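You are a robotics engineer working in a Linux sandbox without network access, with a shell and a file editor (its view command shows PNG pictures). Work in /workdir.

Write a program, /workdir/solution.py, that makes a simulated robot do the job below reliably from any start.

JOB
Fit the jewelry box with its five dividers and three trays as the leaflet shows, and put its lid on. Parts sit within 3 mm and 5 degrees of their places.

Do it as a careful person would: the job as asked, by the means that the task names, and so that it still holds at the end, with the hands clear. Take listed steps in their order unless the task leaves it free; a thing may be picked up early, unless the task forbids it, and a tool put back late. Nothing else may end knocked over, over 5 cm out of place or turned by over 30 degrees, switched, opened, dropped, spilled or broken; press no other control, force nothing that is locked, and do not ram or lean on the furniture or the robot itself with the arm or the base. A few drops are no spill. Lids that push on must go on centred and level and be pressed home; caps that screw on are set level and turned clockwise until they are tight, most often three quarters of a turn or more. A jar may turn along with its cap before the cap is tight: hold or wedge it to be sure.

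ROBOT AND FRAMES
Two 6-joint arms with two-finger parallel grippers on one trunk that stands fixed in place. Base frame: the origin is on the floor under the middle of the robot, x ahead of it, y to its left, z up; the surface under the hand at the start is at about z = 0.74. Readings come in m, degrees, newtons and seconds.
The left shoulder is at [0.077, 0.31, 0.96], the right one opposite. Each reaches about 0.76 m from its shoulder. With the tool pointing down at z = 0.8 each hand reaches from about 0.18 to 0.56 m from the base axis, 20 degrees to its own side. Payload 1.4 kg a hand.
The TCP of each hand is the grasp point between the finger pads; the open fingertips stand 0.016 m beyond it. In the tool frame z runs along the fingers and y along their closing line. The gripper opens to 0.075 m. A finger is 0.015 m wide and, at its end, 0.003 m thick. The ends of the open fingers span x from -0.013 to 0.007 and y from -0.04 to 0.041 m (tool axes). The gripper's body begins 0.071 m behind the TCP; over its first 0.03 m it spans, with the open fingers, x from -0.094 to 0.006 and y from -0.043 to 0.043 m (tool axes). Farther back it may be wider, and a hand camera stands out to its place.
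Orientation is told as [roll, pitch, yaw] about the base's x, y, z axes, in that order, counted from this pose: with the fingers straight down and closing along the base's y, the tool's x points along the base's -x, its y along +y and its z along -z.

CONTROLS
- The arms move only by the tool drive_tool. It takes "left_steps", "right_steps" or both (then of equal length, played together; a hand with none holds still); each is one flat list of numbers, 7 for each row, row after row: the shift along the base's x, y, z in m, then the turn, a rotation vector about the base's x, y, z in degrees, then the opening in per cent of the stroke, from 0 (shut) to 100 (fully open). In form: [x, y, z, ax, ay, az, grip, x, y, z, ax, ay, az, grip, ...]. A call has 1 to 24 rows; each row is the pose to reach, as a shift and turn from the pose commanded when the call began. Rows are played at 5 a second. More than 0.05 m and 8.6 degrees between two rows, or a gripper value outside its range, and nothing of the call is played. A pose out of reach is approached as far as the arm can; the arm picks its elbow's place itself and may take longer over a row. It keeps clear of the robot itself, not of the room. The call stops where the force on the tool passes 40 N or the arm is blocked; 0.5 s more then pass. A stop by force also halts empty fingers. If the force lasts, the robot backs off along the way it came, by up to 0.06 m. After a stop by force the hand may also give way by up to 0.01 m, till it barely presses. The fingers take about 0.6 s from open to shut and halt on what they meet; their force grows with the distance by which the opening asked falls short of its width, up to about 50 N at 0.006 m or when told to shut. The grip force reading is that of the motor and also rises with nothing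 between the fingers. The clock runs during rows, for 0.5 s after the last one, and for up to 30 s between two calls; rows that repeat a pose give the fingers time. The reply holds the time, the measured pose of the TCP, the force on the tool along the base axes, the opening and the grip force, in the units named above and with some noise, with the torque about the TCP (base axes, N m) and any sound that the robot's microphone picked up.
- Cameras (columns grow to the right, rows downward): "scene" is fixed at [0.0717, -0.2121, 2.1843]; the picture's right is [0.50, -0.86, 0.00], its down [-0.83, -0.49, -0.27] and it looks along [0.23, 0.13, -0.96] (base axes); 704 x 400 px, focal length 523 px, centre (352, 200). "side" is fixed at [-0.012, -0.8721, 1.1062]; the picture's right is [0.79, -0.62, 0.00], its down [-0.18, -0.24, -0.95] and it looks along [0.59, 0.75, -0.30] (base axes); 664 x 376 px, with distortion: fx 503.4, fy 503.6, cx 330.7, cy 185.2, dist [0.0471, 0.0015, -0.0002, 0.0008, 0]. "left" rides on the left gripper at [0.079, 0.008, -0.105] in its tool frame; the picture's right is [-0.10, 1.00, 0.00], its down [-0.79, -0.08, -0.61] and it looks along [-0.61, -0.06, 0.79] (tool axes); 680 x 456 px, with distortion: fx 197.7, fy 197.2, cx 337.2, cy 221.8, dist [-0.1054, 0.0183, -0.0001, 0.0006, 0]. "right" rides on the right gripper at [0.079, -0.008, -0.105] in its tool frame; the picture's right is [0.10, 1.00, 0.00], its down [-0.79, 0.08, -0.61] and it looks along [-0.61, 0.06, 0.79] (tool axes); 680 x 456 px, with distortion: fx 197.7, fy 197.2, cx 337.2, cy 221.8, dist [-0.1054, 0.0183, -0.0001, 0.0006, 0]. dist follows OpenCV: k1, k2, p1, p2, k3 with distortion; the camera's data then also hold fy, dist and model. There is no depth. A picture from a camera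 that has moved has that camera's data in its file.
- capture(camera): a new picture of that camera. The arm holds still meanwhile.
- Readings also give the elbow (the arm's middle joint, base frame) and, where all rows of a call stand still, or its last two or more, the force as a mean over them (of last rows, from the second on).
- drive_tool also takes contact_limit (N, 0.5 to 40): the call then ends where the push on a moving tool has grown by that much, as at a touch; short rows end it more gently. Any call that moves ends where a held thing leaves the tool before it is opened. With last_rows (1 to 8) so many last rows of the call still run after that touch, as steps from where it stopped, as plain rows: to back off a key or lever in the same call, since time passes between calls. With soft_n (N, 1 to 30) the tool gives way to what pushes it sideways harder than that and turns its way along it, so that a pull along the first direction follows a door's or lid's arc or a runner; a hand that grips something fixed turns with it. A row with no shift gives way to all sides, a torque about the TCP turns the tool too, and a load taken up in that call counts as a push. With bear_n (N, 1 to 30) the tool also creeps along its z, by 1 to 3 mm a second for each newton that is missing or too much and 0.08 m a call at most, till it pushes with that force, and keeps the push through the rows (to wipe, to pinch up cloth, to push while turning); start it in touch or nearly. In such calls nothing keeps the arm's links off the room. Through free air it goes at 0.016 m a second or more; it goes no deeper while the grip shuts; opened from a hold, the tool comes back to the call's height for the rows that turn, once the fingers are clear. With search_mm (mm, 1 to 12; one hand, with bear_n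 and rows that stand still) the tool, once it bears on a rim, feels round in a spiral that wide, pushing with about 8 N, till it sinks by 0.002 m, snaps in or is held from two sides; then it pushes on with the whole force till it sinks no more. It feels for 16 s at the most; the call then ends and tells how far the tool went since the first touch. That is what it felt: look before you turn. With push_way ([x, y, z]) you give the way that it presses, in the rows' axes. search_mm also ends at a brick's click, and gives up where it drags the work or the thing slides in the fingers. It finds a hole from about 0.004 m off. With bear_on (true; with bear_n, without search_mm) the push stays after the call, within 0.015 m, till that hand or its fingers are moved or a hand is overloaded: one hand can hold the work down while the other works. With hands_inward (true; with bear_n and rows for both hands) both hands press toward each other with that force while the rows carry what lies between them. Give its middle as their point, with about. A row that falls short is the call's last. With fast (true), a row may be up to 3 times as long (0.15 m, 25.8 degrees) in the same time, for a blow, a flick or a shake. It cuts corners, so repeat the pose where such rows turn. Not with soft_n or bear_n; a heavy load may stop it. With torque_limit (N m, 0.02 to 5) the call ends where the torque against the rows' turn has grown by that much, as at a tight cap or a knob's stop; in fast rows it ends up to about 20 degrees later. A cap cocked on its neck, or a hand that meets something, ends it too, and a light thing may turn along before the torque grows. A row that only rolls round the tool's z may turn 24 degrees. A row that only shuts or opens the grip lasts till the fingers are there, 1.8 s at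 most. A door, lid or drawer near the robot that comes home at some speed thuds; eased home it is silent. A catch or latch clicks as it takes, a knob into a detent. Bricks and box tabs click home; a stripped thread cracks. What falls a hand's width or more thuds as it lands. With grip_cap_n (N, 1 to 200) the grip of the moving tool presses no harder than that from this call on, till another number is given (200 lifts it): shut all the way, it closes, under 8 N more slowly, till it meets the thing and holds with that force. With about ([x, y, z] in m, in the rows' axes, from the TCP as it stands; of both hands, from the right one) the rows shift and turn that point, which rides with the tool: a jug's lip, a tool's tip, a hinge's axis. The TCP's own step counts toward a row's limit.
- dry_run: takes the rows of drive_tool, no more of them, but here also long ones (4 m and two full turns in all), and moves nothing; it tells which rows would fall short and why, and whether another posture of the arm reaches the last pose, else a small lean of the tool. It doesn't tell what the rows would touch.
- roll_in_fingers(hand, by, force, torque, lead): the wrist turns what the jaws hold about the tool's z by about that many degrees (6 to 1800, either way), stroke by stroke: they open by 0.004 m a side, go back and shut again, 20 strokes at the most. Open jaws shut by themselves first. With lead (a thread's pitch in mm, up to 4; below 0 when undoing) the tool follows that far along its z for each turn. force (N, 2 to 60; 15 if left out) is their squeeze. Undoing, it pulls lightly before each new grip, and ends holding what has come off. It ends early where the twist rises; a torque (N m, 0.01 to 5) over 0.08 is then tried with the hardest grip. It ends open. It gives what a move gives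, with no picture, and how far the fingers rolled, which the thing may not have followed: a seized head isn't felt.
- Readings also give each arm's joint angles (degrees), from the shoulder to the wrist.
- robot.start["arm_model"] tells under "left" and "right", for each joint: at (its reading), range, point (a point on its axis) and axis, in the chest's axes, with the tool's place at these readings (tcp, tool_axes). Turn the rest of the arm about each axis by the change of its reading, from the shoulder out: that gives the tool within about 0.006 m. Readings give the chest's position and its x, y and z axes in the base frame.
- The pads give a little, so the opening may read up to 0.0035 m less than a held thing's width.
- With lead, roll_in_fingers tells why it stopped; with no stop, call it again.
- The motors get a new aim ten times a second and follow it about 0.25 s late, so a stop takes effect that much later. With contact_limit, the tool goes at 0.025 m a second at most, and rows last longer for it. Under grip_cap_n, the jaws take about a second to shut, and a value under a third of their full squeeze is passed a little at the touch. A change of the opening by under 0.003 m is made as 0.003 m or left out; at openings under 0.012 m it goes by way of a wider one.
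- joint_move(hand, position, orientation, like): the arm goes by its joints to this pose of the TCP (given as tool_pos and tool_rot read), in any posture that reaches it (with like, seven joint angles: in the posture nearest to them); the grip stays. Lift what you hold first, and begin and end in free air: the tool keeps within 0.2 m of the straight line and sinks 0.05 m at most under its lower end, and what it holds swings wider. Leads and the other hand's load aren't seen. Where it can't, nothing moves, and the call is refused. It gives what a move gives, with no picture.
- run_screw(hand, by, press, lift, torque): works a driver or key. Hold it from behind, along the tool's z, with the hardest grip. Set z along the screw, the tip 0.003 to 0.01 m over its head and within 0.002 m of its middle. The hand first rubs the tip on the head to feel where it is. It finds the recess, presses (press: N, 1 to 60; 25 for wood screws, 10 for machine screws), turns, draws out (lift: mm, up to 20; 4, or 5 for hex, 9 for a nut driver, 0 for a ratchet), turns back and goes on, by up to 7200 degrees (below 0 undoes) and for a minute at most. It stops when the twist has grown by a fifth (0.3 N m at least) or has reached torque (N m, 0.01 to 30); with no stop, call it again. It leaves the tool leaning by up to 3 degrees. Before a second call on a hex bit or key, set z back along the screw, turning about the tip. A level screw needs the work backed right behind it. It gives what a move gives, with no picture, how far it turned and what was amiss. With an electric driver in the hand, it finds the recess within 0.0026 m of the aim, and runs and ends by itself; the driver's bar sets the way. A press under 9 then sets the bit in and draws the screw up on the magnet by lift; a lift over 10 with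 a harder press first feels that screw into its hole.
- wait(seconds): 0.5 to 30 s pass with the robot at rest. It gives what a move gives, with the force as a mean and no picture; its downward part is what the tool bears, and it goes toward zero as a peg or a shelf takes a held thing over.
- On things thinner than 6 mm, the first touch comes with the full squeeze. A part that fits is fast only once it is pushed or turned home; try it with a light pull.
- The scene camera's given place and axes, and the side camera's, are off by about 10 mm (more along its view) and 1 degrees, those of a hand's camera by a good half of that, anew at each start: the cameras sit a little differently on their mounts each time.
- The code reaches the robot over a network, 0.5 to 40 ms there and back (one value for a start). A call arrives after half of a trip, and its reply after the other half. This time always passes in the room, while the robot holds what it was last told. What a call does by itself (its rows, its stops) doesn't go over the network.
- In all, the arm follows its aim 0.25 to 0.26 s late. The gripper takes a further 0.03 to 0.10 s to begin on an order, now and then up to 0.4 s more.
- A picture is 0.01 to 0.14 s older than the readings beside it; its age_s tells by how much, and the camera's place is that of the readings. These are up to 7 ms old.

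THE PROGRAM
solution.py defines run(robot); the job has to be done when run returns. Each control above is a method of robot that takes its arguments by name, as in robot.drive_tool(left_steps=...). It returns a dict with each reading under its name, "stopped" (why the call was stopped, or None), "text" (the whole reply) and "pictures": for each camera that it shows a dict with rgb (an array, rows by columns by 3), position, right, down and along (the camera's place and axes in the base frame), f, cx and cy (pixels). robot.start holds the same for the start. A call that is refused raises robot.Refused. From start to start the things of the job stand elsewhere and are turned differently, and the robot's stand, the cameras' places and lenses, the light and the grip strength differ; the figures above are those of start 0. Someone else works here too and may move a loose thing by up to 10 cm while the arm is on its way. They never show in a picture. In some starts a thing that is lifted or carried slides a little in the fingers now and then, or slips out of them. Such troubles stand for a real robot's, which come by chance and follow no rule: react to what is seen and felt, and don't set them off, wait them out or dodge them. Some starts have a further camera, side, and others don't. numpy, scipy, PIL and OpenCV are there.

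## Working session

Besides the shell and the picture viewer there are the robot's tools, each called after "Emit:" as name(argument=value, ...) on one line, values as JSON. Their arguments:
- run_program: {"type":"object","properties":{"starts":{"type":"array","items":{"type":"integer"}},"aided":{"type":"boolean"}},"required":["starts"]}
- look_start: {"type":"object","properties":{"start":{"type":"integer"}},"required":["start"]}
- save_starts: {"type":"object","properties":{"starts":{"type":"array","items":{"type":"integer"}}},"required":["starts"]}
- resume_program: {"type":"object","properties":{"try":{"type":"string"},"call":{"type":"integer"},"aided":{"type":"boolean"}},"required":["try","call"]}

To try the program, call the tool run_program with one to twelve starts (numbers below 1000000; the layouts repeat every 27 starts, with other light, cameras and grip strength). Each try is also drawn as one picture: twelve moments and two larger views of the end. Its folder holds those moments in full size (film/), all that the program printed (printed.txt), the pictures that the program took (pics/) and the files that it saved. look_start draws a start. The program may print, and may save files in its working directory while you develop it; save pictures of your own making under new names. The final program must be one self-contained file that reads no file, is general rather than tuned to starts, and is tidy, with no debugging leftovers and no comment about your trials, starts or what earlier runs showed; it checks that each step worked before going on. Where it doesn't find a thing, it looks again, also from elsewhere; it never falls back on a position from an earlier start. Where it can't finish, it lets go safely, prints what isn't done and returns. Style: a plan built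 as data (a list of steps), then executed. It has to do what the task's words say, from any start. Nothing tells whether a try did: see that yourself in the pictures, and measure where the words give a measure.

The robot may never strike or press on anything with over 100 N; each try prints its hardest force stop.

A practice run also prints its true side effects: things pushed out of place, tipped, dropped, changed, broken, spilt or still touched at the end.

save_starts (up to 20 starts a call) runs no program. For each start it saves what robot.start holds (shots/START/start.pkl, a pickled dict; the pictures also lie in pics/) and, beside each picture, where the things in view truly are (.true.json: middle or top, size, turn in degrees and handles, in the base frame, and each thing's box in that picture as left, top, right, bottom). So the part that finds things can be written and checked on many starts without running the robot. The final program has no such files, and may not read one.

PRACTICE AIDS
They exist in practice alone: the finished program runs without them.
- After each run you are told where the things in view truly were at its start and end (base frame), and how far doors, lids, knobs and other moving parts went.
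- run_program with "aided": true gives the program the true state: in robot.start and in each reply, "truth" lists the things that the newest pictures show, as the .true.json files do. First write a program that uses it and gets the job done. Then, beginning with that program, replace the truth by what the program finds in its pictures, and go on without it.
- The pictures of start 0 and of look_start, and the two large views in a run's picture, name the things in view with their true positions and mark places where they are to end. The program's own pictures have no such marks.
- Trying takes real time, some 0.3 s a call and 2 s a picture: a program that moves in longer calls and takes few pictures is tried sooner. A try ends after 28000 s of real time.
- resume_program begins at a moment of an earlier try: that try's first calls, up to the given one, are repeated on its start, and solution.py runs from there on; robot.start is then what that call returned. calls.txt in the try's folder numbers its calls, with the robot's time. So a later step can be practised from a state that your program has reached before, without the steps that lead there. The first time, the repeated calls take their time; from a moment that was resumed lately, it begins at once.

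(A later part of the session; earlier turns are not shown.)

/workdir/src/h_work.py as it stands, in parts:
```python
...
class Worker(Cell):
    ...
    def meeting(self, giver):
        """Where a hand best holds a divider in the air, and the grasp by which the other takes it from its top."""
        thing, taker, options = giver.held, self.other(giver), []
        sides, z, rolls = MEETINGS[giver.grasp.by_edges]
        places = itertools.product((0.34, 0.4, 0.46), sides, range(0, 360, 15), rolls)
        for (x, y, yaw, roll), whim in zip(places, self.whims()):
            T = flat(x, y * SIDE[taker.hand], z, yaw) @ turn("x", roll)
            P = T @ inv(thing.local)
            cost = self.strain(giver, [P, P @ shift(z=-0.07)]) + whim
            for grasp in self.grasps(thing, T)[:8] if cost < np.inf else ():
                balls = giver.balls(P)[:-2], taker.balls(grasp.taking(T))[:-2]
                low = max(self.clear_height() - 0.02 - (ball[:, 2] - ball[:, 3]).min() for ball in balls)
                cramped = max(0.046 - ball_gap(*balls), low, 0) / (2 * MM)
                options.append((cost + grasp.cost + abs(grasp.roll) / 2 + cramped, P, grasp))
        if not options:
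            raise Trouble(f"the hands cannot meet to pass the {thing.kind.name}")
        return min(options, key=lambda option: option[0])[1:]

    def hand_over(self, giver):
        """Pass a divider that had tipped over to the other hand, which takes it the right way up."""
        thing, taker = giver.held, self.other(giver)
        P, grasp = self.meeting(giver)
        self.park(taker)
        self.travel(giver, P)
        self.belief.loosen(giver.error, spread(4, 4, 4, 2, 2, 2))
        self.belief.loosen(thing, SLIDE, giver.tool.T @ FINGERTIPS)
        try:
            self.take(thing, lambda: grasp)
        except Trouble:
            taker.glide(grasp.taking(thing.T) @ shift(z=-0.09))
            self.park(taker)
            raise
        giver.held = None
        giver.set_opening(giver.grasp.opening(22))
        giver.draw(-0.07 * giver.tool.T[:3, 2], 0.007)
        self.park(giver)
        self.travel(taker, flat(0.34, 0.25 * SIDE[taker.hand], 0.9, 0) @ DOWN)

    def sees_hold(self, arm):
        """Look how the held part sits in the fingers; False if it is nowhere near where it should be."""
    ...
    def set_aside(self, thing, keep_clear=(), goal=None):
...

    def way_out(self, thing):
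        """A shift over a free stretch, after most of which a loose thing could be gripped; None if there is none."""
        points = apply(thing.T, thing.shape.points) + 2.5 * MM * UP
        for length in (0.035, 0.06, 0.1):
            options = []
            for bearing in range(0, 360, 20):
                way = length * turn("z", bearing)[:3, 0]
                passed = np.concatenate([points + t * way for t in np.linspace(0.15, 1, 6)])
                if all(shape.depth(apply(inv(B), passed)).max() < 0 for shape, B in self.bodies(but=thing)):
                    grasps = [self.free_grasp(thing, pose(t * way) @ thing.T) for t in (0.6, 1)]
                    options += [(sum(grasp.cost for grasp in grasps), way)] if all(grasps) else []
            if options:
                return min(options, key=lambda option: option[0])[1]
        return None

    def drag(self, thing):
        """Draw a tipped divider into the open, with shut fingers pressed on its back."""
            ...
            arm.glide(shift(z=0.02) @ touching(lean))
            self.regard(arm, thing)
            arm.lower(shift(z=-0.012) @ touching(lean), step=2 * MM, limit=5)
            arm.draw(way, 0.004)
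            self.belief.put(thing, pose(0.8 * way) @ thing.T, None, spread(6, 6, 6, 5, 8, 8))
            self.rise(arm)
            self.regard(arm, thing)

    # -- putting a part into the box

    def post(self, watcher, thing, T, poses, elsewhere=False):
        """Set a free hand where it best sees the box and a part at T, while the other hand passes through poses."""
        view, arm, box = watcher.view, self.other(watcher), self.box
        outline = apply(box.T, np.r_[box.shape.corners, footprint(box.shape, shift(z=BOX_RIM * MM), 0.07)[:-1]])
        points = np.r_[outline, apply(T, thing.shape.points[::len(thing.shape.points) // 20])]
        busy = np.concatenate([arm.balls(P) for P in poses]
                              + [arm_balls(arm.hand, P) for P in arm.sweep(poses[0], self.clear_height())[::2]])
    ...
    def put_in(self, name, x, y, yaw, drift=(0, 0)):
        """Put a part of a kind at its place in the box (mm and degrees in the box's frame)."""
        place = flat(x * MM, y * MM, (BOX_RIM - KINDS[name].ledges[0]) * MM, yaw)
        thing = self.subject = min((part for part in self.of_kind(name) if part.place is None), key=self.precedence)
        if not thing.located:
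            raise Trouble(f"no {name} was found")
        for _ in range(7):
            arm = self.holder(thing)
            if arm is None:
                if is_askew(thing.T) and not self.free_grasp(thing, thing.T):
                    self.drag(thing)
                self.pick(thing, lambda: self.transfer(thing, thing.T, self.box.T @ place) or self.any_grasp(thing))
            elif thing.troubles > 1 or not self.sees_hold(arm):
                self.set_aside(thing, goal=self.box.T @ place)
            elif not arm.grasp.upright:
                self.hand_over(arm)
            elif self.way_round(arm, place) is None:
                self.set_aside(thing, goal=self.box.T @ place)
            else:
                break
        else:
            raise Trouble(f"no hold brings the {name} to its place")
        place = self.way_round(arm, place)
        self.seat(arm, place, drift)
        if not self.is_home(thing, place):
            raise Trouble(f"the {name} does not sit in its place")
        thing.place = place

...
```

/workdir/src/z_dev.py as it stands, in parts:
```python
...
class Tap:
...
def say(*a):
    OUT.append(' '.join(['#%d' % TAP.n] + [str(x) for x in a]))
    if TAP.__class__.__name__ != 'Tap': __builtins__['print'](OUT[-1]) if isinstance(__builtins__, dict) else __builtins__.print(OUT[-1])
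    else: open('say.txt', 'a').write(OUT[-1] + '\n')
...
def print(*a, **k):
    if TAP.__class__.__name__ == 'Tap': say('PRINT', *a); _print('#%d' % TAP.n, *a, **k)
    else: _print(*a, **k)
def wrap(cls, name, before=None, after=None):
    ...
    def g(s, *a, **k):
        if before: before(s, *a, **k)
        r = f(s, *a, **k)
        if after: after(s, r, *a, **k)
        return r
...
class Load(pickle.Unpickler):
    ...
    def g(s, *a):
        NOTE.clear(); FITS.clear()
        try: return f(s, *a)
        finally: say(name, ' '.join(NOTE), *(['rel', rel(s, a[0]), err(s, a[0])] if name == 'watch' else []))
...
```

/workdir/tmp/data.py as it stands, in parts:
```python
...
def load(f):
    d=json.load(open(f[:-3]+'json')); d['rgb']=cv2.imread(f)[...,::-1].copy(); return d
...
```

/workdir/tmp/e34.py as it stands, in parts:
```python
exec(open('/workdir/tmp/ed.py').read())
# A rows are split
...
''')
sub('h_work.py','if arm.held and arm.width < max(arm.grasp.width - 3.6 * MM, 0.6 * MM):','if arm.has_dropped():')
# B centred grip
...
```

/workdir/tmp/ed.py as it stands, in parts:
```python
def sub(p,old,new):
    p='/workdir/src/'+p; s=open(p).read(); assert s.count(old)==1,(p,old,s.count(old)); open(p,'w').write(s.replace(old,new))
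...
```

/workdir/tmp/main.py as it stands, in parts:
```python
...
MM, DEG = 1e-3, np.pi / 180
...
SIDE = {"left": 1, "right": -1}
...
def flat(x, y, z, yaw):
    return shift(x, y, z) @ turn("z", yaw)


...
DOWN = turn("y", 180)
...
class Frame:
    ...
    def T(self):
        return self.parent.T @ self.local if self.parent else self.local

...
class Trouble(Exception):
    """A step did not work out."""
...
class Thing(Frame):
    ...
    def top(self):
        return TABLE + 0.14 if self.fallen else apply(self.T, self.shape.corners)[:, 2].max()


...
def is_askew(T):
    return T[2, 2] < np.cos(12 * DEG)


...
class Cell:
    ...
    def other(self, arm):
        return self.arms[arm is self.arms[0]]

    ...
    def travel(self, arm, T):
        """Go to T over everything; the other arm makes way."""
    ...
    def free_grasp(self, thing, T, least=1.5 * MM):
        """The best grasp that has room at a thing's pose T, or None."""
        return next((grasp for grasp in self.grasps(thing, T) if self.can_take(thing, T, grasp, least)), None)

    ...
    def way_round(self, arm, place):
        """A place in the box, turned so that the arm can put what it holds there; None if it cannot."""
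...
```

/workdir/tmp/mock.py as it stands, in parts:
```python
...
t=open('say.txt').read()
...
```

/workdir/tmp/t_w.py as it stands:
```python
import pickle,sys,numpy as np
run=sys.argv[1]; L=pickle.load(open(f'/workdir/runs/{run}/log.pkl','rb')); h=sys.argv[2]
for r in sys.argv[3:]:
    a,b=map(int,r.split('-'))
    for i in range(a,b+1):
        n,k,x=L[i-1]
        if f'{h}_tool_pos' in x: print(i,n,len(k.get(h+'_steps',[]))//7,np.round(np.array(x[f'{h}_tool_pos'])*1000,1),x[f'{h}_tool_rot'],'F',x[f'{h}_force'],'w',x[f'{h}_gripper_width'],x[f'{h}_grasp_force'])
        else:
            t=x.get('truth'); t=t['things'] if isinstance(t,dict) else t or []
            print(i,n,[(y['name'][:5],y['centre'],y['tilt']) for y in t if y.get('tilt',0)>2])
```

```bash
cd /workdir; python tmp/t_w.py 035_start140 left 630-655; cat src/z_dev.py
```

```text
# ======== dev hooks
import pickle, time, sys, os, traceback
np.set_printoptions(precision=1, suppress=True, linewidth=200)
U6 = spread(1, 1, 1, 1, 1, 1)
class Tap:
    def __init__(s, r):
        s.r, s.start, s.Refused, s.n, s.truth, s.log, s.t = r, r.start, r.Refused, 0, {}, [], 0
    def __getattr__(s, name):
        if name.startswith('__'): raise AttributeError(name)
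        def call(**k):
            if time.time() - T0 > 2700: raise TimeoutError('dev cap')
            s.n += 1; r = getattr(s.r, name)(**k); s.t = r.get('time_s', s.t); s.last = r
            tr = r.get('truth') or []
            s.truth = tr['things'] if isinstance(tr, dict) else tr
            s.log.append((name, k, {a: b for a, b in r.items() if a != 'pictures'}))
            if r.get('stopped') or 'sound' in r.get('text', '').lower() or 'hear' in r.get('text', '').lower(): say('!!', r['stopped'], [l for l in r['text'].splitlines() if 'sound' in l.lower() or 'hear' in l.lower()])
            return r
        return call
TAP = None; T0 = time.time()
OUT = []
def say(*a):
    OUT.append(' '.join(['#%d' % TAP.n] + [str(x) for x in a]))
    if TAP.__class__.__name__ != 'Tap': __builtins__['print'](OUT[-1]) if isinstance(__builtins__, dict) else __builtins__.print(OUT[-1])
    else: open('say.txt', 'a').write(OUT[-1] + '\n')
_print = print
def print(*a, **k):
    if TAP.__class__.__name__ == 'Tap': say('PRINT', *a); _print('#%d' % TAP.n, *a, **k)
    else: _print(*a, **k)
def wrap(cls, name, before=None, after=None):
    f = getattr(cls, name)
    def g(s, *a, **k):
        if before: before(s, *a, **k)
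        r = f(s, *a, **k)
        if after: after(s, r, *a, **k)
        return r
    setattr(cls, name, g)
    for i, st in enumerate(PLAN):
        if st[1] is f: PLAN[i] = (st[0], g, st[2])
FITS = []
_fe = fit_edges
def fit_edges(view, edges, expected, doubt, around=None):
    f = _fe(view, edges, expected, doubt, around); FITS.append((edges, f, expected)); return f
class Dump(pickle.Pickler):
    def persistent_id(s, o):
        if isinstance(o, type) and o.__name__ in ('Worker', 'Arm', 'Frame', 'Belief', 'Thing', 'Grasp', 'View', 'Tap'): return 'class', o.__name__
        if isinstance(o, Kind): return 'kind', o.name
        if isinstance(o, Shape): return 'shape', next(k for k in KINDS if KINDS[k].shape is o)
        if isinstance(o, Tap): return 'tap', ''
class Load(pickle.Unpickler):
    def persistent_load(s, p): return {'class': lambda n: globals()[n], 'kind': KINDS.get, 'shape': lambda n: KINDS[n].shape, 'tap': lambda n: TAP}[p[0]](p[1])
def snapshot(s, tag):
    views = [a.view for a in s.arms]
    for a in s.arms: a.view = None
    os.makedirs('snap', exist_ok=True)
    with open('snap/%s_%04d.pkl' % (tag, TAP.n), 'wb') as f: Dump(f).dump(s)
    for a, v in zip(s.arms, views): a.view = v
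_pic = Cell.picture
def picture(s, camera):
    p = _pic(s, camera); snapshot(s, 'snap'); return p
Cell.picture = picture
_search = Cell.search
def search(s, view, thing, **k):
    f = _search(s, view, thing, **k)
    SEARCH.append('-' if f is None else '%.2f/%d/s%.0f' % (f.agreement, len([e for e, g, _ in FITS if g is f][0].points), f.surprise)); return f
Cell.search = search
_match = Cell.match
def match(s, arm, thing, **k):
    SEARCH.clear(); r = _match(s, arm, thing, **k)
    NOTE.append(arm.hand[0].upper() + ':' + thing.kind.name + ('X' if r == 0 else ' ' if r else '?') + '>'.join(SEARCH))
    return r
Cell.match = match
NOTE = []; SEARCH = []; GOAL = [None]
def rel(s, thing):
    return between(GOAL[0], inv(s.box.T) @ thing.T) / U6
TRUE = {'long': 'long', 'short': 'short', 'red': 'red', 'green': 'green', 'blue': 'blue', 'lid': 'jewelry box lid'}
def err(s, thing):
    b = [x for x in TAP.truth if x['name'] == 'jewelry box']; c = [x for x in TAP.truth if x['name'].startswith(TRUE[thing.kind.name])]
    if not b or not c: return ''
    mid = apply(thing.T, thing.shape.bounds.mean(0)) - apply(s.box.T, s.box.shape.bounds.mean(0))
    d = min((np.subtract(x['centre'], b[0]['centre']) for x in c), key=lambda d: np.linalg.norm(d - mid))
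    y = b[0]['yaw'] + 180 * round((yaw_of(s.box.T) - b[0]['yaw']) / 180)
    return 'ERR %s' % ((mid @ s.box.T[:3, :3] - d @ turn('z', y)[:3, :3]) / MM)
def noted(name):
    f = getattr(Worker, name)
    def g(s, *a):
        NOTE.clear(); FITS.clear()
        try: return f(s, *a)
        finally: say(name, ' '.join(NOTE), *(['rel', rel(s, a[0]), err(s, a[0])] if name == 'watch' else []))
    setattr(Worker, name, g)
noted('look'); noted('watch')
def a_exam(s, r, t, T, eye): say('examined', t.kind.name, 'at', T[:2, 3] / MM, t.located, apply(t.T, t.shape.bounds.mean(0)) / MM, 'tilt %.0f' % (np.arccos(min(1, t.T[2, 2])) / DEG), NOTE[-1:], err(s, t), [(x['centre'], x['tilt']) for x in TAP.truth if x['name'].startswith(TRUE[t.kind.name])])
VERDICTS = []
wrap(Cell, 'weigh', None, lambda s, r, *a: VERDICTS.append(r))
def a_likely(s, r, t, lies, views):
    say('verdicts', len(lies), len(views), ' '.join('%.0f/%.2f(r%.0f p%.0f z%.0f)' % (e, a, roll_of(S), np.arcsin(S[2, 0]) / DEG, apply(S, t.shape.bounds.mean(0))[2] / MM) for e, a, S in sorted(VERDICTS, key=lambda v: -v[0])[:7])); VERDICTS.clear(); FITS.clear()
wrap(Cell, 'likeliest', None, a_likely)
wrap(Cell, 'examine', lambda s, t, *a: snapshot(s, 'exam'), a_exam)
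wrap(Worker, 'meeting', None, lambda s, r, g: say('meeting', g.hand, r[0][:3, 3] / MM, joints_for(g.hand, r[0])[0], 'taker', joints_for(r[1].arm.hand, r[1].taking(r[0] @ g.held.local))[0], 'gap %.0f' % (ball_gap(g.balls(r[0])[:-2], r[1].arm.balls(r[1].taking(r[0] @ g.held.local))[:-2]) / MM)))
def b_seat(s, arm, place, *a): GOAL[0] = place; snapshot(s, 'seat')
wrap(Worker, 'recover', lambda s: GOAL.__setitem__(0, None))
wrap(Worker, 'seat', b_seat, lambda s, r, *a: GOAL.__setitem__(0, None))
def b_put(s, *a): GOAL[0] = None; say('==== put_in', a, 't=%.0f real=%.0f' % (TAP.t, time.time() - T0)); snapshot(s, 'step')
def true_rel(s, *_):
    if not TAP.truth: return
    b = [x for x in TAP.truth if x['name'] == 'jewelry box']
    if b:
        B = flat(*b[0]['centre'][:2], TABLE, b[0]['yaw'])
        say('truth', [(x['name'][:5], *(apply(inv(B), np.array(x['centre'])) / MM).round(1).tolist(), x['tilt']) for x in TAP.truth if x is not b[0] and np.hypot(*np.subtract(x['centre'], b[0]['centre'])[:2]) < .08])
wrap(Worker, 'put_in', b_put, true_rel)
wrap(Worker, 'approach', lambda s, t, g: say('approach', t.kind.name, g.arm.hand, 'pitch %.0f roll %d w %.1f cost %.1f' % (np.arccos(-g.tool[2, 2]) / DEG, g.roll, g.width / MM, g.cost), t.T[:3, 3] / MM, '%.0f' % yaw_of(t.T)))
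wrap(Worker, 'grip', None, lambda s, g, t, c: say('gripped w %.1f' % (g.arm.width / MM), 'miss', as_step(inv(g.taking(t.T)) @ g.arm.tool.T) / U6, 'err', between(g.arm.read, g.arm.tool.T) / U6))
wrap(Worker, 'set_aside', lambda s, t, *a, **k: say('set_aside', t.kind.name))
wrap(Worker, 'drag', lambda s, t: say('drag', t.T[:3, 3] / MM), lambda s, r, t: say('dragged', t.T[:3, 3] / MM))
wrap(Worker, 'sees_hold', None, lambda s, r, a: say('hold', as_step(inv(FINGERTIPS) @ a.held.local @ a.grasp.tool @ FINGERTIPS) / U6, 'w %.1f' % (a.width / MM)))
wrap(Worker, 'slide_box', lambda s, B: say('slide', s.box.T[:2, 3] / MM, '%.0f' % yaw_of(s.box.T), '->', B[:2, 3] / MM, '%.0f' % yaw_of(B)), lambda s, r, B: say('box at', s.box.T[:3, 3] / MM, '%.0f' % yaw_of(s.box.T)))
wrap(Cell, 'survey', None, lambda s, r: say('survey', ' '.join('%s(%.0f,%.0f,%.0f)' % (t.kind.name, *t.T[:2, 3] / MM, yaw_of(t.T)) if t.located else t.kind.name + '?' for t in s.things if t.parent is None)))
TRACE = []
def a_play(a, r, aims, **k):
    if GOAL[0] is not None and a.held: d = rel(WORKER[0], a.held); TRACE.append('%.1f,%.1f,%.1f|%.1f f%.1f' % (d[0], d[1], d[2], d[5], a.push(-UP)))
wrap(Arm, 'play', None, a_play)
def a_lower(a, r, *x, **k):
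    if GOAL[0] is not None and a.held and (VERBOSE or not r or k.get('patience')): say('   lower', r, len(TRACE), ' ; '.join(TRACE[-(7 if k.get('patience') else 2):]), 'F', np.array(TAP.last.get(a.hand + '_force', 0)))
    TRACE.clear()
wrap(Arm, 'lower', None, a_lower)
wrap(Arm, 'wiggle', lambda *a: say('   wiggle'))
WORKER = [None]; VERBOSE = False
wrap(Worker, '__init__', None, lambda s, r, *a: WORKER.__setitem__(0, s))
_run = run
def run(robot):
    global TAP
    TAP = Tap(robot)
    try: _run(TAP)
    except Exception as e: say(traceback.format_exc()); print('CRASH', repr(e)[:150])
    finally: pickle.dump(TAP.log, open('log.pkl', 'wb')); print('end t=%.0f real=%.0f' % (TAP.t, time.time() - T0))Traceback (most recent call last):
  File "/workdir/tmp/t_w.py", line 6, in <module>
    n,k,x=L[i-1]
          ~^^^^^
IndexError: list index out of range
```

```bash
cd /workdir; cat tmp/x_res.py; cat tmp/res.txt; ls runs/035_start140 | head -20; python - <<'E'
import pickle
L=pickle.load(open('/workdir/runs/035_start140/log.pkl','rb')); print(len(L))
E
grep -n -E "drag" runs/035_start140/say.txt; head -3 runs/035_start140/say.txt; head -5 runs/035_start140/calls.txt
```

```text
def _run(robot):
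    import json
    at = np.array(robot.start['pictures']['scene']['position'])
    run_, n_, k_ = min((l.split() for l in open('/workdir/tmp/res.txt')), key=lambda l: np.linalg.norm(at - json.load(open(f'/workdir/runs/{l[0]}/pics/000_scene.json' if os.path.exists(f'/workdir/runs/{l[0]}/pics/000_scene.json') else sorted(__import__('glob').glob(f'/workdir/runs/{l[0]}/pics/*_scene.json'))[0]))['position']))
    TAP.n = int(n_)
    w = Load(open(f'/workdir/runs/{run_}/snap/snap_{int(n_):04d}.pkl', 'rb')).load(); WORKER[0] = w
    for t in w.things:
        t.__dict__.setdefault('troubles', 0)
    w.shoot(*w.arms)
    left = list(PLAN[int(k_):])
    try: w.recover()
    except Trouble as e: print(e)
    while left and attempt(w, *left[0]): left.pop(0)
    attempt(w, "clear the hands", Worker.finish, ())
    print("not done: " + "; ".join(step[0] for step in left) if left else "done")
034_start140 608 6
034_start135 167 3
034_start142 429 6
034_start141 252 4
calls.txt
film
film.png
log.pkl
pics
printed.txt
say.txt
snap
solution.py
331
9:#623 drag [450.9 197.8 742.5]
14:#649 dragged [447.1 196.3 745.4]
24:#663 drag [449.3 197.  742.6]
29:#689 dragged [445.9 195.9 744.5]
#615 look L:box 0.93/565/s0
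#618 look L:box 0.86/551/s1
#621 look L:box 0.88/569/s1 L:rack 0.97/349/s0
1 3.6 s drive_tool
2 7.4 s drive_tool
3 7.4 s capture
4 20.6 s drive_tool
5 21.6 s wait
```

```bash
cd /workdir; python tmp/t_w.py 035_start140 left 18-42 | cut -c1-200; sed -n 9,32p runs/035_start140/say.txt | cut -c1-200; ls runs/035_start140/pics | head -30
```

```text
18 capture [('short', [0.453, 0.181, 0.743], 90), ('red-l', [0.38, -0.426, 0.754], 6)]
19 drive_tool 8 [454.1 175.  784.7] [2.4, -0.5, 88.5] F [-0.4, -1.1, 0.2] w 0.0016 0.1
20 wait 0 [455.3 174.5 784.6] [2.1, -0.5, 88.5] F [-0.8, -0.2, 0.0] w 0.0016 0.0
21 capture [('short', [0.453, 0.181, 0.743], 90), ('red-l', [0.38, -0.426, 0.754], 6)]
22 drive_tool 1 [454.1 173.2 782.2] [2.4, -0.7, 88.6] F [-1.5, -0.4, 0.9] w 0.0016 0.0
23 drive_tool 1 [454.9 171.8 781.1] [2.1, -0.6, 88.8] F [-0.8, 0.4, 1.5] w 0.0016 0.0
24 drive_tool 1 [455.5 172.4 779.5] [2.0, -0.6, 88.9] F [0.0, 0.1, 0.7] w 0.0016 0.0
25 drive_tool 1 [455.2 172.4 777.1] [2.2, -1.1, 89.0] F [-1.2, 1.1, 0.9] w 0.0016 0.0
26 drive_tool 1 [455. 173. 775.] [2.2, -1.2, 89.2] F [-0.4, -0.3, 0.8] w 0.0016 0.0
27 drive_tool 1 [455.1 173.9 772.2] [2.4, -1.3, 89.1] F [-1.5, 0.8, 0.1] w 0.0016 0.1
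28 drive_tool 1 [455.5 174.3 770.8] [2.1, -1.1, 89.0] F [0.5, 0.2, 1.4] w 0.0016 0.0
29 drive_tool 1 [454.8 173.9 767.8] [2.2, -1.1, 89.0] F [-0.6, -0.4, 0.8] w 0.0016 0.0
30 drive_tool 1 [455.4 173.8 766.4] [2.1, -1.1, 89.0] F [0.1, -0.7, 1.5] w 0.0016 0.0
31 drive_tool 1 [455.  173.6 764.7] [2.1, -1.1, 89.0] F [0.6, -0.5, 1.6] w 0.0016 0.0
32 drive_tool 1 [454.9 173.4 762.2] [2.1, -1.1, 88.9] F [0.7, 0.6, 0.6] w 0.0016 0.2
33 drive_tool 1 [455.6 173.2 760.5] [1.8, -1.0, 88.9] F [-0.3, 1.3, 1.3] w 0.0016 0.0
34 drive_tool 1 [455.4 173.2 758.8] [1.9, -1.1, 88.6] F [-3.0, 0.0, 3.8] w 0.0018 0.4
35 drive_tool 1 [455.3 173.6 758.5] [2.1, -0.9, 88.5] F [0.3, 0.3, 8.1] w 0.0016 0.6
36 drive_tool 9 [440.8 161.1 757.9] [-1.9, -1.0, 88.9] F [3.9, 2.3, 10.3] w 0.0013 0.0
37 drive_tool 5 [425.7 162.9 838. ] [1.2, -1.7, 88.5] F [0.7, 0.2, -1.8] w 0.0016 0.2
38 wait 0 [422.7 163.2 838.6] [1.8, -1.9, 88.5] F [0.2, 0.1, -1.9] w 0.0016 0.0
39 capture [('short', [0.452, 0.181, 0.743], 90), ('red-l', [0.38, -0.426, 0.754], 6)]
40 wait 0 [422.9 163.2 838.8] [1.8, -1.9, 88.5] F [-0.2, 0.4, -1.6] w 0.0016 0.0
41 capture [('short', [0.452, 0.181, 0.743], 90), ('red-l', [0.38, -0.426, 0.754], 6)]
42 drive_tool 4 [426.8 162.  915.2] [1.1, -1.7, 88.4] F [0.6, 0.1, -0.8] w 0.0016 0.0
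#623 drag [450.9 197.8 742.5]
#626 look L:short 1.00/94/s1
#629 look L:short 1.00/119/s1
#647 look L:short 0.98/88/s15 L:box 0.99/218/s3
#649 look L:short 0.99/93/s0
#649 dragged [447.1 196.3 745.4]
#649 PRINT fit the left short divider: no grasp reaches the short
#655 look L:box 0.92/564/s0
#658 look L:box 0.90/517/s0
#661 look L:box 0.90/566/s1 L:rack 0.96/336/s0
#661 verdicts 36 2 91/1.00(r90 p-0 z743) 91/1.00(r90 p-0 z744) 91/1.00(r90 p-0 z743) 89/1.00(r88 p-0 z744) 79/1.00(r91 p-1 z745) 72/1.00(r92 p0 z742) 72/1.00(r93 p0 z742)
#663 look L:short 1.00/115/s0
#663 examined short at [457.5 180. ] True [453.2 183.7 742.7] tilt 89 ['L:short 1.00/115/s0'] ERR [ 0.6  0.4 -1.1] [([0.452, 0.181, 0.743], 90), ([0.417, -0.007, 0.762], 0), ([0.408, 0.037, 0.762], 0)
#663 survey box(410,39,-77) rack(521,356,-90) board(519,-258,85) short(449,197,17) red(382,-430,101) green(476,-147,68) blue(418,-292,37) lid(635,-360,132)
#663 ==== put_in ('short', -45, 0, 90) t=888 real=779
#663 drag [449.3 197.  742.6]
#666 look L:short 1.00/95/s1
#669 look L:short 1.00/110/s1
#687 look L:short 1.00/86/s16 L:box 1.00/225/s3
#689 look L:short 1.00/84/s0
#689 dragged [445.9 195.9 744.5]
#689 approach short left pitch 90 roll -9 w 27.6 cost 2.4 [445.9 195.9 744.5] 17
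#692 look L:short 1.00/98/s1
#695 look L:short 1.00/170/s1
658_scene.json
658_scene.png
660_left.json
660_left.png
661_right.json
661_right.png
662_scene.json
662_scene.png
665_left.json
665_left.png
668_left.json
668_left.png
671_left.json
671_left.png
674_left.json
674_left.png
677_left.json
677_left.png
680_left.json
680_left.png
699_left.json
699_left.png
701_left.json
701_left.png
704_scene.json
704_scene.png
707_left.json
707_left.png
710_left.json
710_left.png
```

```bash
cd /workdir; grep -h -B12 -A14 "meeting" runs/035_start140/say.txt | grep -E "approach|gripped|meeting|PRINT|hold" | cut -c1-190; echo; for r in runs/03[0-6]_*; do grep -H -E "meeting" $r/say.txt | sed -E 's/ \[[^]]*\]//g' | cut -c1-100; done
```

```text
#723 approach short left pitch 90 roll 0 w 27.6 cost 4.5 [442.2 214.5 743.7] 6
#742 gripped w 26.8 miss [-1.6 -0.7  2.5  0.2 -0.   0.1] err [-0.4 -2.1 -0.1 -0.7 -1.8  0.9]
#746 hold [ 0.4 -0.  -2.9 -0.2  0.2 -0.1] w 26.8
#746 meeting left [ 349.4 -173.3  933.8] [ 41.3  53.6  96.6 -60.2  31.5  89.9] taker [17.3 12.7 96.5 58.1 98.  31.4] gap 33
#748 approach short right pitch 15 roll 0 w 6.0 cost 1.2 [ 402.5 -199.7  916.1] -14
#767 PRINT fit the left short divider: the fingers did not get round the short
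#769 PRINT fit the left short divider: the left arm stopped: stopped in row 19 (left hand): the held thing left the tool; the commanded pose is now the measured one
#818 approach short left pitch 84 roll 0 w 28.1 cost 0.6 [322.6 546.6 745.6] 128
#837 gripped w 26.8 miss [ 0.  -2.9  2.8  1.7 -0.1 -0.2] err [-1.8 -5.3  1.9  0.5 -3.2  0.4]
#841 hold [ 0.  -0.4 -3.  -3.2 -0.3  0.9] w 26.8
#841 meeting left [503.3 -76.6 934. ] [ 25.6  51.5  98.4 -57.3  45.4  88.7] taker [27.3 28.  76.3 56.1 94.2 11.6] gap 50
#843 approach short right pitch 20 roll 0 w 6.0 cost 2.2 [462.2 -99.1 918.5] 16
#863 gripped w 5.3 miss [-0.1  0.  -0.3  0.  -0.1  0. ] err [ 5.1 -9.5 -6.5 -2.3  2.6  4.4]
#870 hold [ 0.5  0.5  0.1  0.5  0.4 -0. ] w 5.3

runs/030_start112/say.txt:#104 meeting left taker gap 30
runs/030_start112/say.txt:#548 meeting left taker gap 31
runs/030_start114/say.txt:#497 meeting left taker gap 48
runs/030_start115/say.txt:#183 meeting left taker gap 46
runs/031_start113/say.txt:#107 meeting left taker gap 47
runs/031_start113/say.txt:#115 meeting left taker gap 47
runs/031_start113/say.txt:#452 meeting left taker gap 48
runs/031_start113/say.txt:#519 meeting right taker gap 36
runs/031_start113/say.txt:#691 meeting left taker gap 44
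runs/031_start113/say.txt:#903 meeting left taker gap 83
runs/031_start113/say.txt:#910 meeting left taker gap 84
runs/031_start113/say.txt:#919 meeting left taker gap 82
runs/031_start113/say.txt:#928 meeting left taker gap 81
runs/031_start113/say.txt:#935 meeting left taker gap 79
runs/031_start113/say.txt:#942 meeting left taker gap 82
runs/031_start114/say.txt:#300 meeting left taker gap 35
runs/031_start114/say.txt:#327 meeting left taker gap 31
runs/031_start114/say.txt:#562 meeting left taker gap 37
runs/031_start114/say.txt:#924 meeting right taker gap 47
runs/031_start115/say.txt:#109 meeting left taker gap 54
runs/031_start115/say.txt:#284 meeting left taker gap 46
runs/031_start115/say.txt:#525 meeting left taker gap 47
runs/031_start115/say.txt:#596 meeting right taker gap 39
runs/031_start115/say.txt:#759 meeting left taker gap 46
runs/031_start116/say.txt:#226 meeting left taker gap 46
runs/031_start116/say.txt:#233 meeting left taker gap 49
runs/031_start116/say.txt:#659 meeting left taker gap 19
runs/031_start118/say.txt:#589 meeting left taker gap 44
runs/031_start118/say.txt:#891 meeting left taker gap 47
runs/033_start120/say.txt:#476 meeting left taker gap 80
runs/034_start131/say.txt:#363 meeting right taker gap 40
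runs/034_start131/say.txt:#588 meeting left taker gap 88
runs/034_start132/say.txt:#384 meeting left taker gap 56
runs/034_start132/say.txt:#587 meeting right taker gap 49
runs/034_start132/say.txt:#1805 meeting left taker gap 44
runs/034_start133/say.txt:#152 meeting left taker gap 69
runs/034_start133/say.txt:#388 meeting left taker gap 45
runs/034_start134/say.txt:#190 meeting left taker gap 55
runs/034_start139/say.txt:#531 meeting left taker gap 46
runs/034_start140/say.txt:#386 meeting left taker gap 47
runs/034_start140/say.txt:#503 meeting left taker gap 42
runs/034_start141/say.txt:#289 meeting left taker gap 57
runs/034_start142/say.txt:#465 meeting left taker gap 93
runs/035_start140/say.txt:#746 meeting left taker gap 33
runs/035_start140/say.txt:#841 meeting left taker gap 50
```

```bash
cd /workdir; cat src/a_geometry.py src/b_shapes.py
```

```text
"""Fit a jewelry box with its dividers and trays and put its lid on.

The scene camera finds the things roughly. Their edges in the hand cameras then
give their poses, which one Kalman filter keeps together with the errors of both
hands. Lengths are in metres, except in the tables of shapes and grips (mm).
"""
import functools
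import itertools
from dataclasses import dataclass, replace

import cv2
import numpy as np
from scipy.spatial.transform import Rotation

MM, DEG = 1e-3, np.pi / 180
TABLE = 0.74
SIDE = {"left": 1, "right": -1}
UP = np.array([0, 0, 1.0])
DIVIDERS, TRAYS, BOARDS = ("long", "short"), ("red", "green", "blue"), ("rack", "board")


# ---------------------------------------------------------------- geometry

def rot(vector):
    return Rotation.from_rotvec(vector).as_matrix()


def pose(p=(0, 0, 0), R=np.eye(3)):
    T = np.eye(4)
    T[:3, :3], T[:3, 3] = R, p
    return T


def shift(x=0.0, y=0.0, z=0.0):
    return pose((x, y, z))


def turn(axis, degrees):
    i, j = {"x": (1, 2), "y": (2, 0), "z": (0, 1)}[axis]
    T = np.eye(4)
    T[i, i] = T[j, j] = np.cos(degrees * DEG)
    T[j, i] = np.sin(degrees * DEG)
    T[i, j] = -T[j, i]
    return T


def flat(x, y, z, yaw):
    return shift(x, y, z) @ turn("z", yaw)


def yaw_of(T):
    return np.arctan2(T[1, 0], T[0, 0]) / DEG


def roll_of(T):
    return np.arctan2(T[2, 1], T[2, 2]) / DEG


def inv(T):
    return pose(-T[:3, :3].T @ T[:3, 3], T[:3, :3].T)


def apply(T, points):
    return points @ T[:3, :3].T + T[:3, 3]


def as_pose(step):
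    return pose(step[:3], rot(step[3:]))


def as_step(T):
    return np.r_[T[:3, 3], Rotation.from_matrix(T[:3, :3]).as_rotvec()]


def between(A, B):
    """Shift and rotation vector from pose A to pose B, in the axes that both are given in."""
    return as_step(pose(B[:3, 3] - A[:3, 3], B[:3, :3] @ A[:3, :3].T))


def distance(A, B):
    """The level distance between two poses."""
    return np.linalg.norm(A[:2, 3] - B[:2, 3])


def is_near(A, B):
    """Whether two level poses are much the same, either way round."""
    return distance(A, B) < 0.011 and abs(A[:3, 0] @ B[:3, 0]) > np.cos(5 * DEG)


def moved(T, step):
    return pose(T[:3, 3] + step[:3], rot(step[3:]) @ T[:3, :3])


def carry_over(X):
    """The matrix that turns a small step about the axes of the pose X into one about the axes that X is given in."""
    R = X[:3, :3]
    return np.block([[R, np.cross(X[:3, 3], R.T).T], [0 * R, R]])


def spread(*values):
    """Standard deviations of a pose from three values in mm and three in degrees."""
    return np.array(values) * np.repeat([MM, DEG], 3)


def unit(vectors):
    return vectors / (np.linalg.norm(vectors, axis=-1, keepdims=True) + 1e-12)


DOWN = turn("y", 180)
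HALF_TURNS = (np.eye(4), turn("z", 180))


# ---------------------------------------------------------------- kinematics

UPPER_ARM, FOREARM, WRIST = 0.264, np.array([-0.06, 0, 0.245]), 0.074
TOOL = np.array([0.044, 0, 0.1663])
JOINT_RANGE = np.array([[-145, -85, 5, -85, 5, -115], [170, 115, 172, 85, 175, 115]])


def joints_for(hand, T):
    """Joint angles for a tool pose, and the margin (degrees) to the nearest limit of reach."""
    side = SIDE[hand]
    wrist = T[:3, 3] - T[:3, :3] @ TOOL - [0.06, 0.3 * side, 0.96]
    azimuth = np.arctan2(wrist[1], wrist[0])
    R = turn("z", -azimuth / DEG)[:3, :3] @ T[:3, :3]
    pitch = np.arctan2(R[0, 2], R[2, 2]) % (2 * np.pi)
    out = np.hypot(*wrist[:2]) - 0.02 - WRIST * np.sin(pitch)
    up = wrist[2] - WRIST * np.cos(pitch)
    fore = np.linalg.norm(FOREARM)
    cosine = (out ** 2 + up ** 2 - UPPER_ARM ** 2 - fore ** 2) / (2 * UPPER_ARM * fore)
    bend = np.arccos(np.clip(cosine, -1, 1))
    shoulder = np.arctan2(out, up) - np.arctan2(fore * np.sin(bend), UPPER_ARM + fore * np.cos(bend))
    elbow = bend + np.arctan2(-FOREARM[0], FOREARM[2])
    q = np.array([-side * azimuth, shoulder, elbow, pitch - shoulder - elbow,
                  np.pi / 2 + side * np.arcsin(np.clip(R[1, 2], -1, 1)),
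                  -side * np.arctan2(R[1, 0], R[1, 1])]) / DEG
    return q, min((q - JOINT_RANGE[0]).min(), (JOINT_RANGE[1] - q).min(), (0.985 - cosine) * 120)


def tool_at(hand, q):
    side = SIDE[hand]
    T = shift(0.06, 0.3 * side, 0.96) @ turn("z", -side * q[0]) @ shift(x=0.02)
    T = T @ turn("y", q[1]) @ shift(z=UPPER_ARM) @ turn("y", q[2]) @ pose(FOREARM)
    T = T @ turn("y", q[3]) @ shift(z=WRIST)
    return T @ turn("x", -side * (q[4] - 90)) @ turn("z", -side * q[5]) @ pose(TOOL)


def within_limits(hand, T):
    """The pose T, or one near it that keeps all joints inside their ranges."""
    return tool_at(hand, joints_for(hand, T)[0].clip(JOINT_RANGE[0] + 0.5, JOINT_RANGE[1] - 0.5))


# ---------------------------------------------------------------- shapes

# Colour of upward and of upright faces against the table: lightness, warmth, greenness (logarithms).
PAINTS = {
    "table": ((0, 0, 0), (0, 0, 0)),
    "board": ((-0.25, -0.55, 0), (-1.0, -0.4, 0)),
    "walnut": ((-1.0, 1.1, -0.25), (-2.2, 1.2, -0.3)),
    "bottom": ((-1.9, 1.1, -0.25), (-2.2, 1.2, -0.3)),
    "maple": ((0.95, 0.3, -0.05), (-0.2, 0.5, -0.05)),
    "cherry": ((0.0, 1.7, -0.2), (-1.3, 1.9, -0.3)),
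    "red": ((-1.5, 2.0, -1.2), (-1.3, 1.9, -0.3)),
    "green": ((-1.3, -0.35, 0.8), (-1.3, 1.9, -0.3)),
    "blue": ((-1.2, -1.9, -0.5), (-1.3, 1.9, -0.3)),
    "robot": ((-2.5, 0, 0), (-2.5, 0, 0)),
}
PAINT = {name: index for index, name in enumerate(PAINTS)}
COLOURS = np.array(list(PAINTS.values()), float)


class Shape:
    """A union of blocks, each given as (x range, y range, z range, paint)."""

    def __init__(self, blocks):
        corners = np.sort([block[:3] for block in blocks], axis=2) * MM
        self.lo, self.hi = corners[..., 0], corners[..., 1]
        self.paint = np.array([PAINT[block[3]] for block in blocks])
        self.bounds = np.array([self.lo.min(0), self.hi.max(0)])
        self.corners = np.array(list(itertools.product(*self.bounds.T)))

    def depth(self, points):
        """How deep each point lies in each block (negative outside)."""
        return np.minimum(points[..., None, :] - self.lo, self.hi - points[..., None, :]).min(-1)

    def outline(self, step):
        """Points on the blocks' edges and the axis along which each edge runs."""
        found = []
        for lo, hi in zip(self.lo, self.hi):
            for axis in range(3):
                count = max(1, round((hi[axis] - lo[axis]) / step))
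                ranges = list(zip(lo, hi))
                ranges[axis] = lo[axis] + (np.arange(count) + 0.5) / count * (hi[axis] - lo[axis])
                found += [(*point, axis) for point in itertools.product(*ranges)]
        found = np.array(found)
        return found[:, :3], found[:, 3].astype(int)

    def with_edges(self, step, radii=0):
        """Keep samples of the edges that can show, where the surface bends; a radius rounds a block's outer ones."""
        points, axes = self.outline(step * MM)
        u, v = np.eye(3)[(axes + 1) % 3], np.eye(3)[(axes + 2) % 3]
        quarters = np.array([a * u + b * v for a in (-1, 1) for b in (-1, 1)])
        filled = (self.depth(points + 1e-5 * quarters) > 0).any(-1)
        outward = -(quarters * filled[..., None]).sum(0) * (filled.sum(0) == 1)[:, None]
        bends = filled.sum(0) % 2 == 1
        self.points, self.along, self.outward = points[bends], np.eye(3)[axes[bends]], outward[bends]
        self.radii = np.broadcast_to(radii, len(self.lo))[self.depth(self.points).argmax(1)] * MM
        return self

    def rounded(self, which, across):
        """Where edge samples seem to lie for an eye that sees them with the given ways across."""
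        parts = self.outward[which] * across
        total, contour = parts.sum(1), abs(parts.sum(1)) > abs(parts).max(1)
        inset = self.radii[which] * np.where(contour, total - np.sign(total), 0.3 * total)
        return self.points[which] - inset[:, None] * across

    def cast(self, T, eye, rays):
        """Range, paint and uprightness of the face that each ray meets first."""
        origin, way = apply(inv(T), eye), (rays @ T[:3, :3])[:, None] + 1e-12
        a, b = (self.lo - origin) / way, (self.hi - origin) / way
        entry = np.minimum(a, b)
        near, far = entry.max(2), np.maximum(a, b).min(2)
        near = np.where((near < far) & (near > 0), near, np.inf)
        each, block = np.arange(len(rays)), near.argmin(1)
        return near[each, block], self.paint[block], abs(T[2, entry[each, block].argmax(1)]) < 0.7


def both(half):
    return -half, half


def spans(half, gaps, width):
    """The stretches from -half to half that the gaps leave."""
    ends = [-half] + [gap + side * width / 2 for gap in gaps for side in (-1, 1)] + [half]
    return list(zip(ends[::2], ends[1::2]))


SHORT_GROOVES, LONG_GROOVES = (-45, 0, 45), (-20.5, 20.5)
BOX_FLOOR, BOX_RIM, DIVIDER_HEIGHT, TRAY_HEIGHT = 8, 62, 27.6, 18
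SLOT = 7.1


def box_shape():
    wall = (BOX_FLOOR, BOX_RIM)
    blocks = [(both(100), both(70), (0, BOX_FLOOR), "bottom")]
    for s in (-1, 1):
        blocks += [((92.1 * s, 100 * s), both(70), wall, "walnut"), (both(92.1), (62.1 * s, 70 * s), wall, "walnut")]
        blocks += [(x, (59.1 * s, 62.1 * s), wall, "walnut") for x in spans(89.1, SHORT_GROOVES, SLOT)]
        blocks += [((89.1 * s, 92.1 * s), y, wall, "walnut") for y in spans(62.1, LONG_GROOVES, SLOT)]
    return Shape(blocks).with_edges(3, 0.4)


def divider_shape(length, slots, back, teeth):
    blocks = [(both(length / 2), both(3), back, "maple")]
    return Shape(blocks + [(x, both(3), teeth, "maple") for x in spans(length / 2, slots, SLOT)]).with_edges(2, 0.4)


def tray_shape(lining):
    wall = (3.3, TRAY_HEIGHT)
    blocks = [(both(29), both(58), (0, 3.3), lining), (both(25), both(3), wall, "cherry")]
    for s in (-1, 1):
        blocks += [((25 * s, 29 * s), both(58), wall, "cherry"), (both(25), (54 * s, 58 * s), wall, "cherry")]
    return Shape(blocks).with_edges(2, 0.6)


def lid_shape():
    return Shape([(both(88), both(58), (0, 5), "maple"), (both(100), both(70), (5, 12.8), "maple"),
                  (both(30), both(7), (12.9, 34), "walnut")]).with_edges(3, (0, 1, 4.6))


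BOARD = both(140), both(160), (0, 9), "board"
RACK_SLOTS = {"short": (-120, -72, -24), "long": (24, 72)}


def rack_shape():
    posts = [((x - 5.7, x + 5.7), (y + 4.3 * s, y + 11.6 * s), (9, 18.5), "maple")
             for x in both(34.5) for slots in RACK_SLOTS.values() for y in slots for s in (-1, 1)]
    return Shape([BOARD] + posts).with_edges(5, 0.4)


def gripper_shape(width, with_camera=True):
    """A close hull of the fingers, the gripper's body and its camera, in the tool frame."""
    blocks = [((-95, 8), both(47), (-101, -59), "robot"), ((-80, -8), both(40), (-280, -101), "robot")]
    blocks += [((-8, 102), both(24), (-150, -92), "robot")] * with_camera
    for s in (-1, 1):
        inner = s * width / MM / 2
        for back, thick, z in ((-9, 3.5, (10, 16.5)), (-18, 5.3, (0, 10)), (-30, 7.7, (-13, 0)),
                               (-46, 16, (-33, -13)), (-65, 26, (-59, -33))):
            blocks.append(((back, 6), (inner, inner + s * thick), z, "robot"))
    return Shape(blocks)


@functools.cache
def gripper_points(width):
    return gripper_shape(width).outline(12 * MM)[0]


# A finger's outline as its camera sees it: corners (y from the pad's face) and the way out of the finger.
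FINGER_OUTLINE = (
    ([(5.3, 2.2, 15.9), (5.6, 3.3, 11.3), (5.8, 7.5, -13), (6, 15.8, -33), (5.8, 24.3, -53)], (0, 1, 0)),
    ([(0, 0.2, 14.4), (-6.2, 0.2, 13.7), (-18, 0.2, 0.3), (-32, 1.1, -15.6), (-43, 1.5, -30)], (-1, 0, 1)),
    ([(4.5, 0.2, 15.8), (4.5, 1.2, 15.6)], (0.3, 0, 1)),
)
```

```bash
cd /workdir; cp -r src tmp/src_036; cat tmp/ed.py; python - <<'E'
exec(open('/workdir/tmp/ed.py').read())
s=open('src/h_work.py').read()
a=s.index('    def way_out(self, thing):'); b=s.index('    # -- putting a part into the box')
s=s[:a]+s[b:]
open('src/h_work.py','w').write(s)
sub('h_work.py','''                if is_askew(thing.T) and not self.free_grasp(thing, thing.T):
                    self.drag(thing)
''','')
sub('h_work.py','''            elif not arm.grasp.upright:
                self.hand_over(arm)
            elif self.way_round(arm, place) is None:
                self.set_aside(thing, goal=self.box.T @ place)
            else:
                break
''','''            elif arm.grasp.upright and self.way_round(arm, place) is not None:
                break
            elif arm.grasp.upright or not self.hand_over(arm):
                self.set_aside(thing, goal=self.box.T @ place)
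''')
sub('h_work.py','''        """Where a hand best holds a divider in the air, and the grasp by which the other takes it from its top."""''','''        """Where a hand best holds a divider up, and the grasp by which the other takes it from its top; or None."""''')
sub('h_work.py','''                options.append((cost + grasp.cost + abs(grasp.roll) / 2 + cramped, P, grasp))
        if not options:
            raise Trouble(f"the hands cannot meet to pass the {thing.kind.name}")
        return min(options, key=lambda option: option[0])[1:]
''','''                if cramped < 4 + self.failures / 2:
                    options.append((cost + grasp.cost + abs(grasp.roll) / 2 + cramped, (P, grasp)))
        return min(options, key=lambda option: option[0], default=(0, None))[1]
''')
sub('h_work.py','''        """Pass a divider that had tipped over to the other hand, which takes it the right way up."""
        thing, taker = giver.held, self.other(giver)
        P, grasp = self.meeting(giver)
''','''        """Pass a tipped divider to the other hand, which takes it the right way up; False if they cannot meet."""
        thing, taker, meeting = giver.held, self.other(giver), self.meeting(giver)
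        if meeting is None:
            return False
        P, grasp = meeting
''')
sub('h_work.py','''        self.travel(taker, flat(0.34, 0.25 * SIDE[taker.hand], 0.9, 0) @ DOWN)
''','''        self.travel(taker, flat(0.34, 0.25 * SIDE[taker.hand], 0.9, 0) @ DOWN)
        return True
''')
sub('z_dev.py',"wrap(Worker, 'drag', lambda s, t: say('drag', t.T[:3, 3] / MM), lambda s, r, t: say('dragged', t.T[:3, 3] / MM))\n","")
sub('z_dev.py',"lambda s, r, g: say('meeting', g.hand,","lambda s, r, g: say('meeting none') if r is None else say('meeting', g.hand,")
E
sed -n '/def put_in/,/thing.place = place/p' src/h_work.py; python build.py dev; timeout 500 python tmp/mock.py 8 | tail -5
```

```text
def sub(p,old,new):
    p='/workdir/src/'+p; s=open(p).read(); assert s.count(old)==1,(p,old,s.count(old)); open(p,'w').write(s.replace(old,new))
def cut(p,a,b,new):
    p='/workdir/src/'+p; s=open(p).read(); i=s.index(a); j=s.index(b,i) if b else len(s); open(p,'w').write(s[:i]+new+s[j:])
    def put_in(self, name, x, y, yaw, drift=(0, 0)):
        """Put a part of a kind at its place in the box (mm and degrees in the box's frame)."""
        place = flat(x * MM, y * MM, (BOX_RIM - KINDS[name].ledges[0]) * MM, yaw)
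        thing = self.subject = min((part for part in self.of_kind(name) if part.place is None), key=self.precedence)
        if not thing.located:
            raise Trouble(f"no {name} was found")
        for _ in range(7):
            arm = self.holder(thing)
            if arm is None:
                self.pick(thing, lambda: self.transfer(thing, thing.T, self.box.T @ place) or self.any_grasp(thing))
            elif thing.troubles > 1 or not self.sees_hold(arm):
                self.set_aside(thing, goal=self.box.T @ place)
            elif arm.grasp.upright and self.way_round(arm, place) is not None:
                break
            elif arm.grasp.upright or not self.hand_over(arm):
                self.set_aside(thing, goal=self.box.T @ place)
        else:
            raise Trouble(f"no hold brings the {name} to its place")
        place = self.way_round(arm, place)
        self.seat(arm, place, drift)
        if not self.is_home(thing, place):
            raise Trouble(f"the {name} does not sit in its place")
        thing.place = place
2097 lines
#761 done
#761 end t=496 real=94
```

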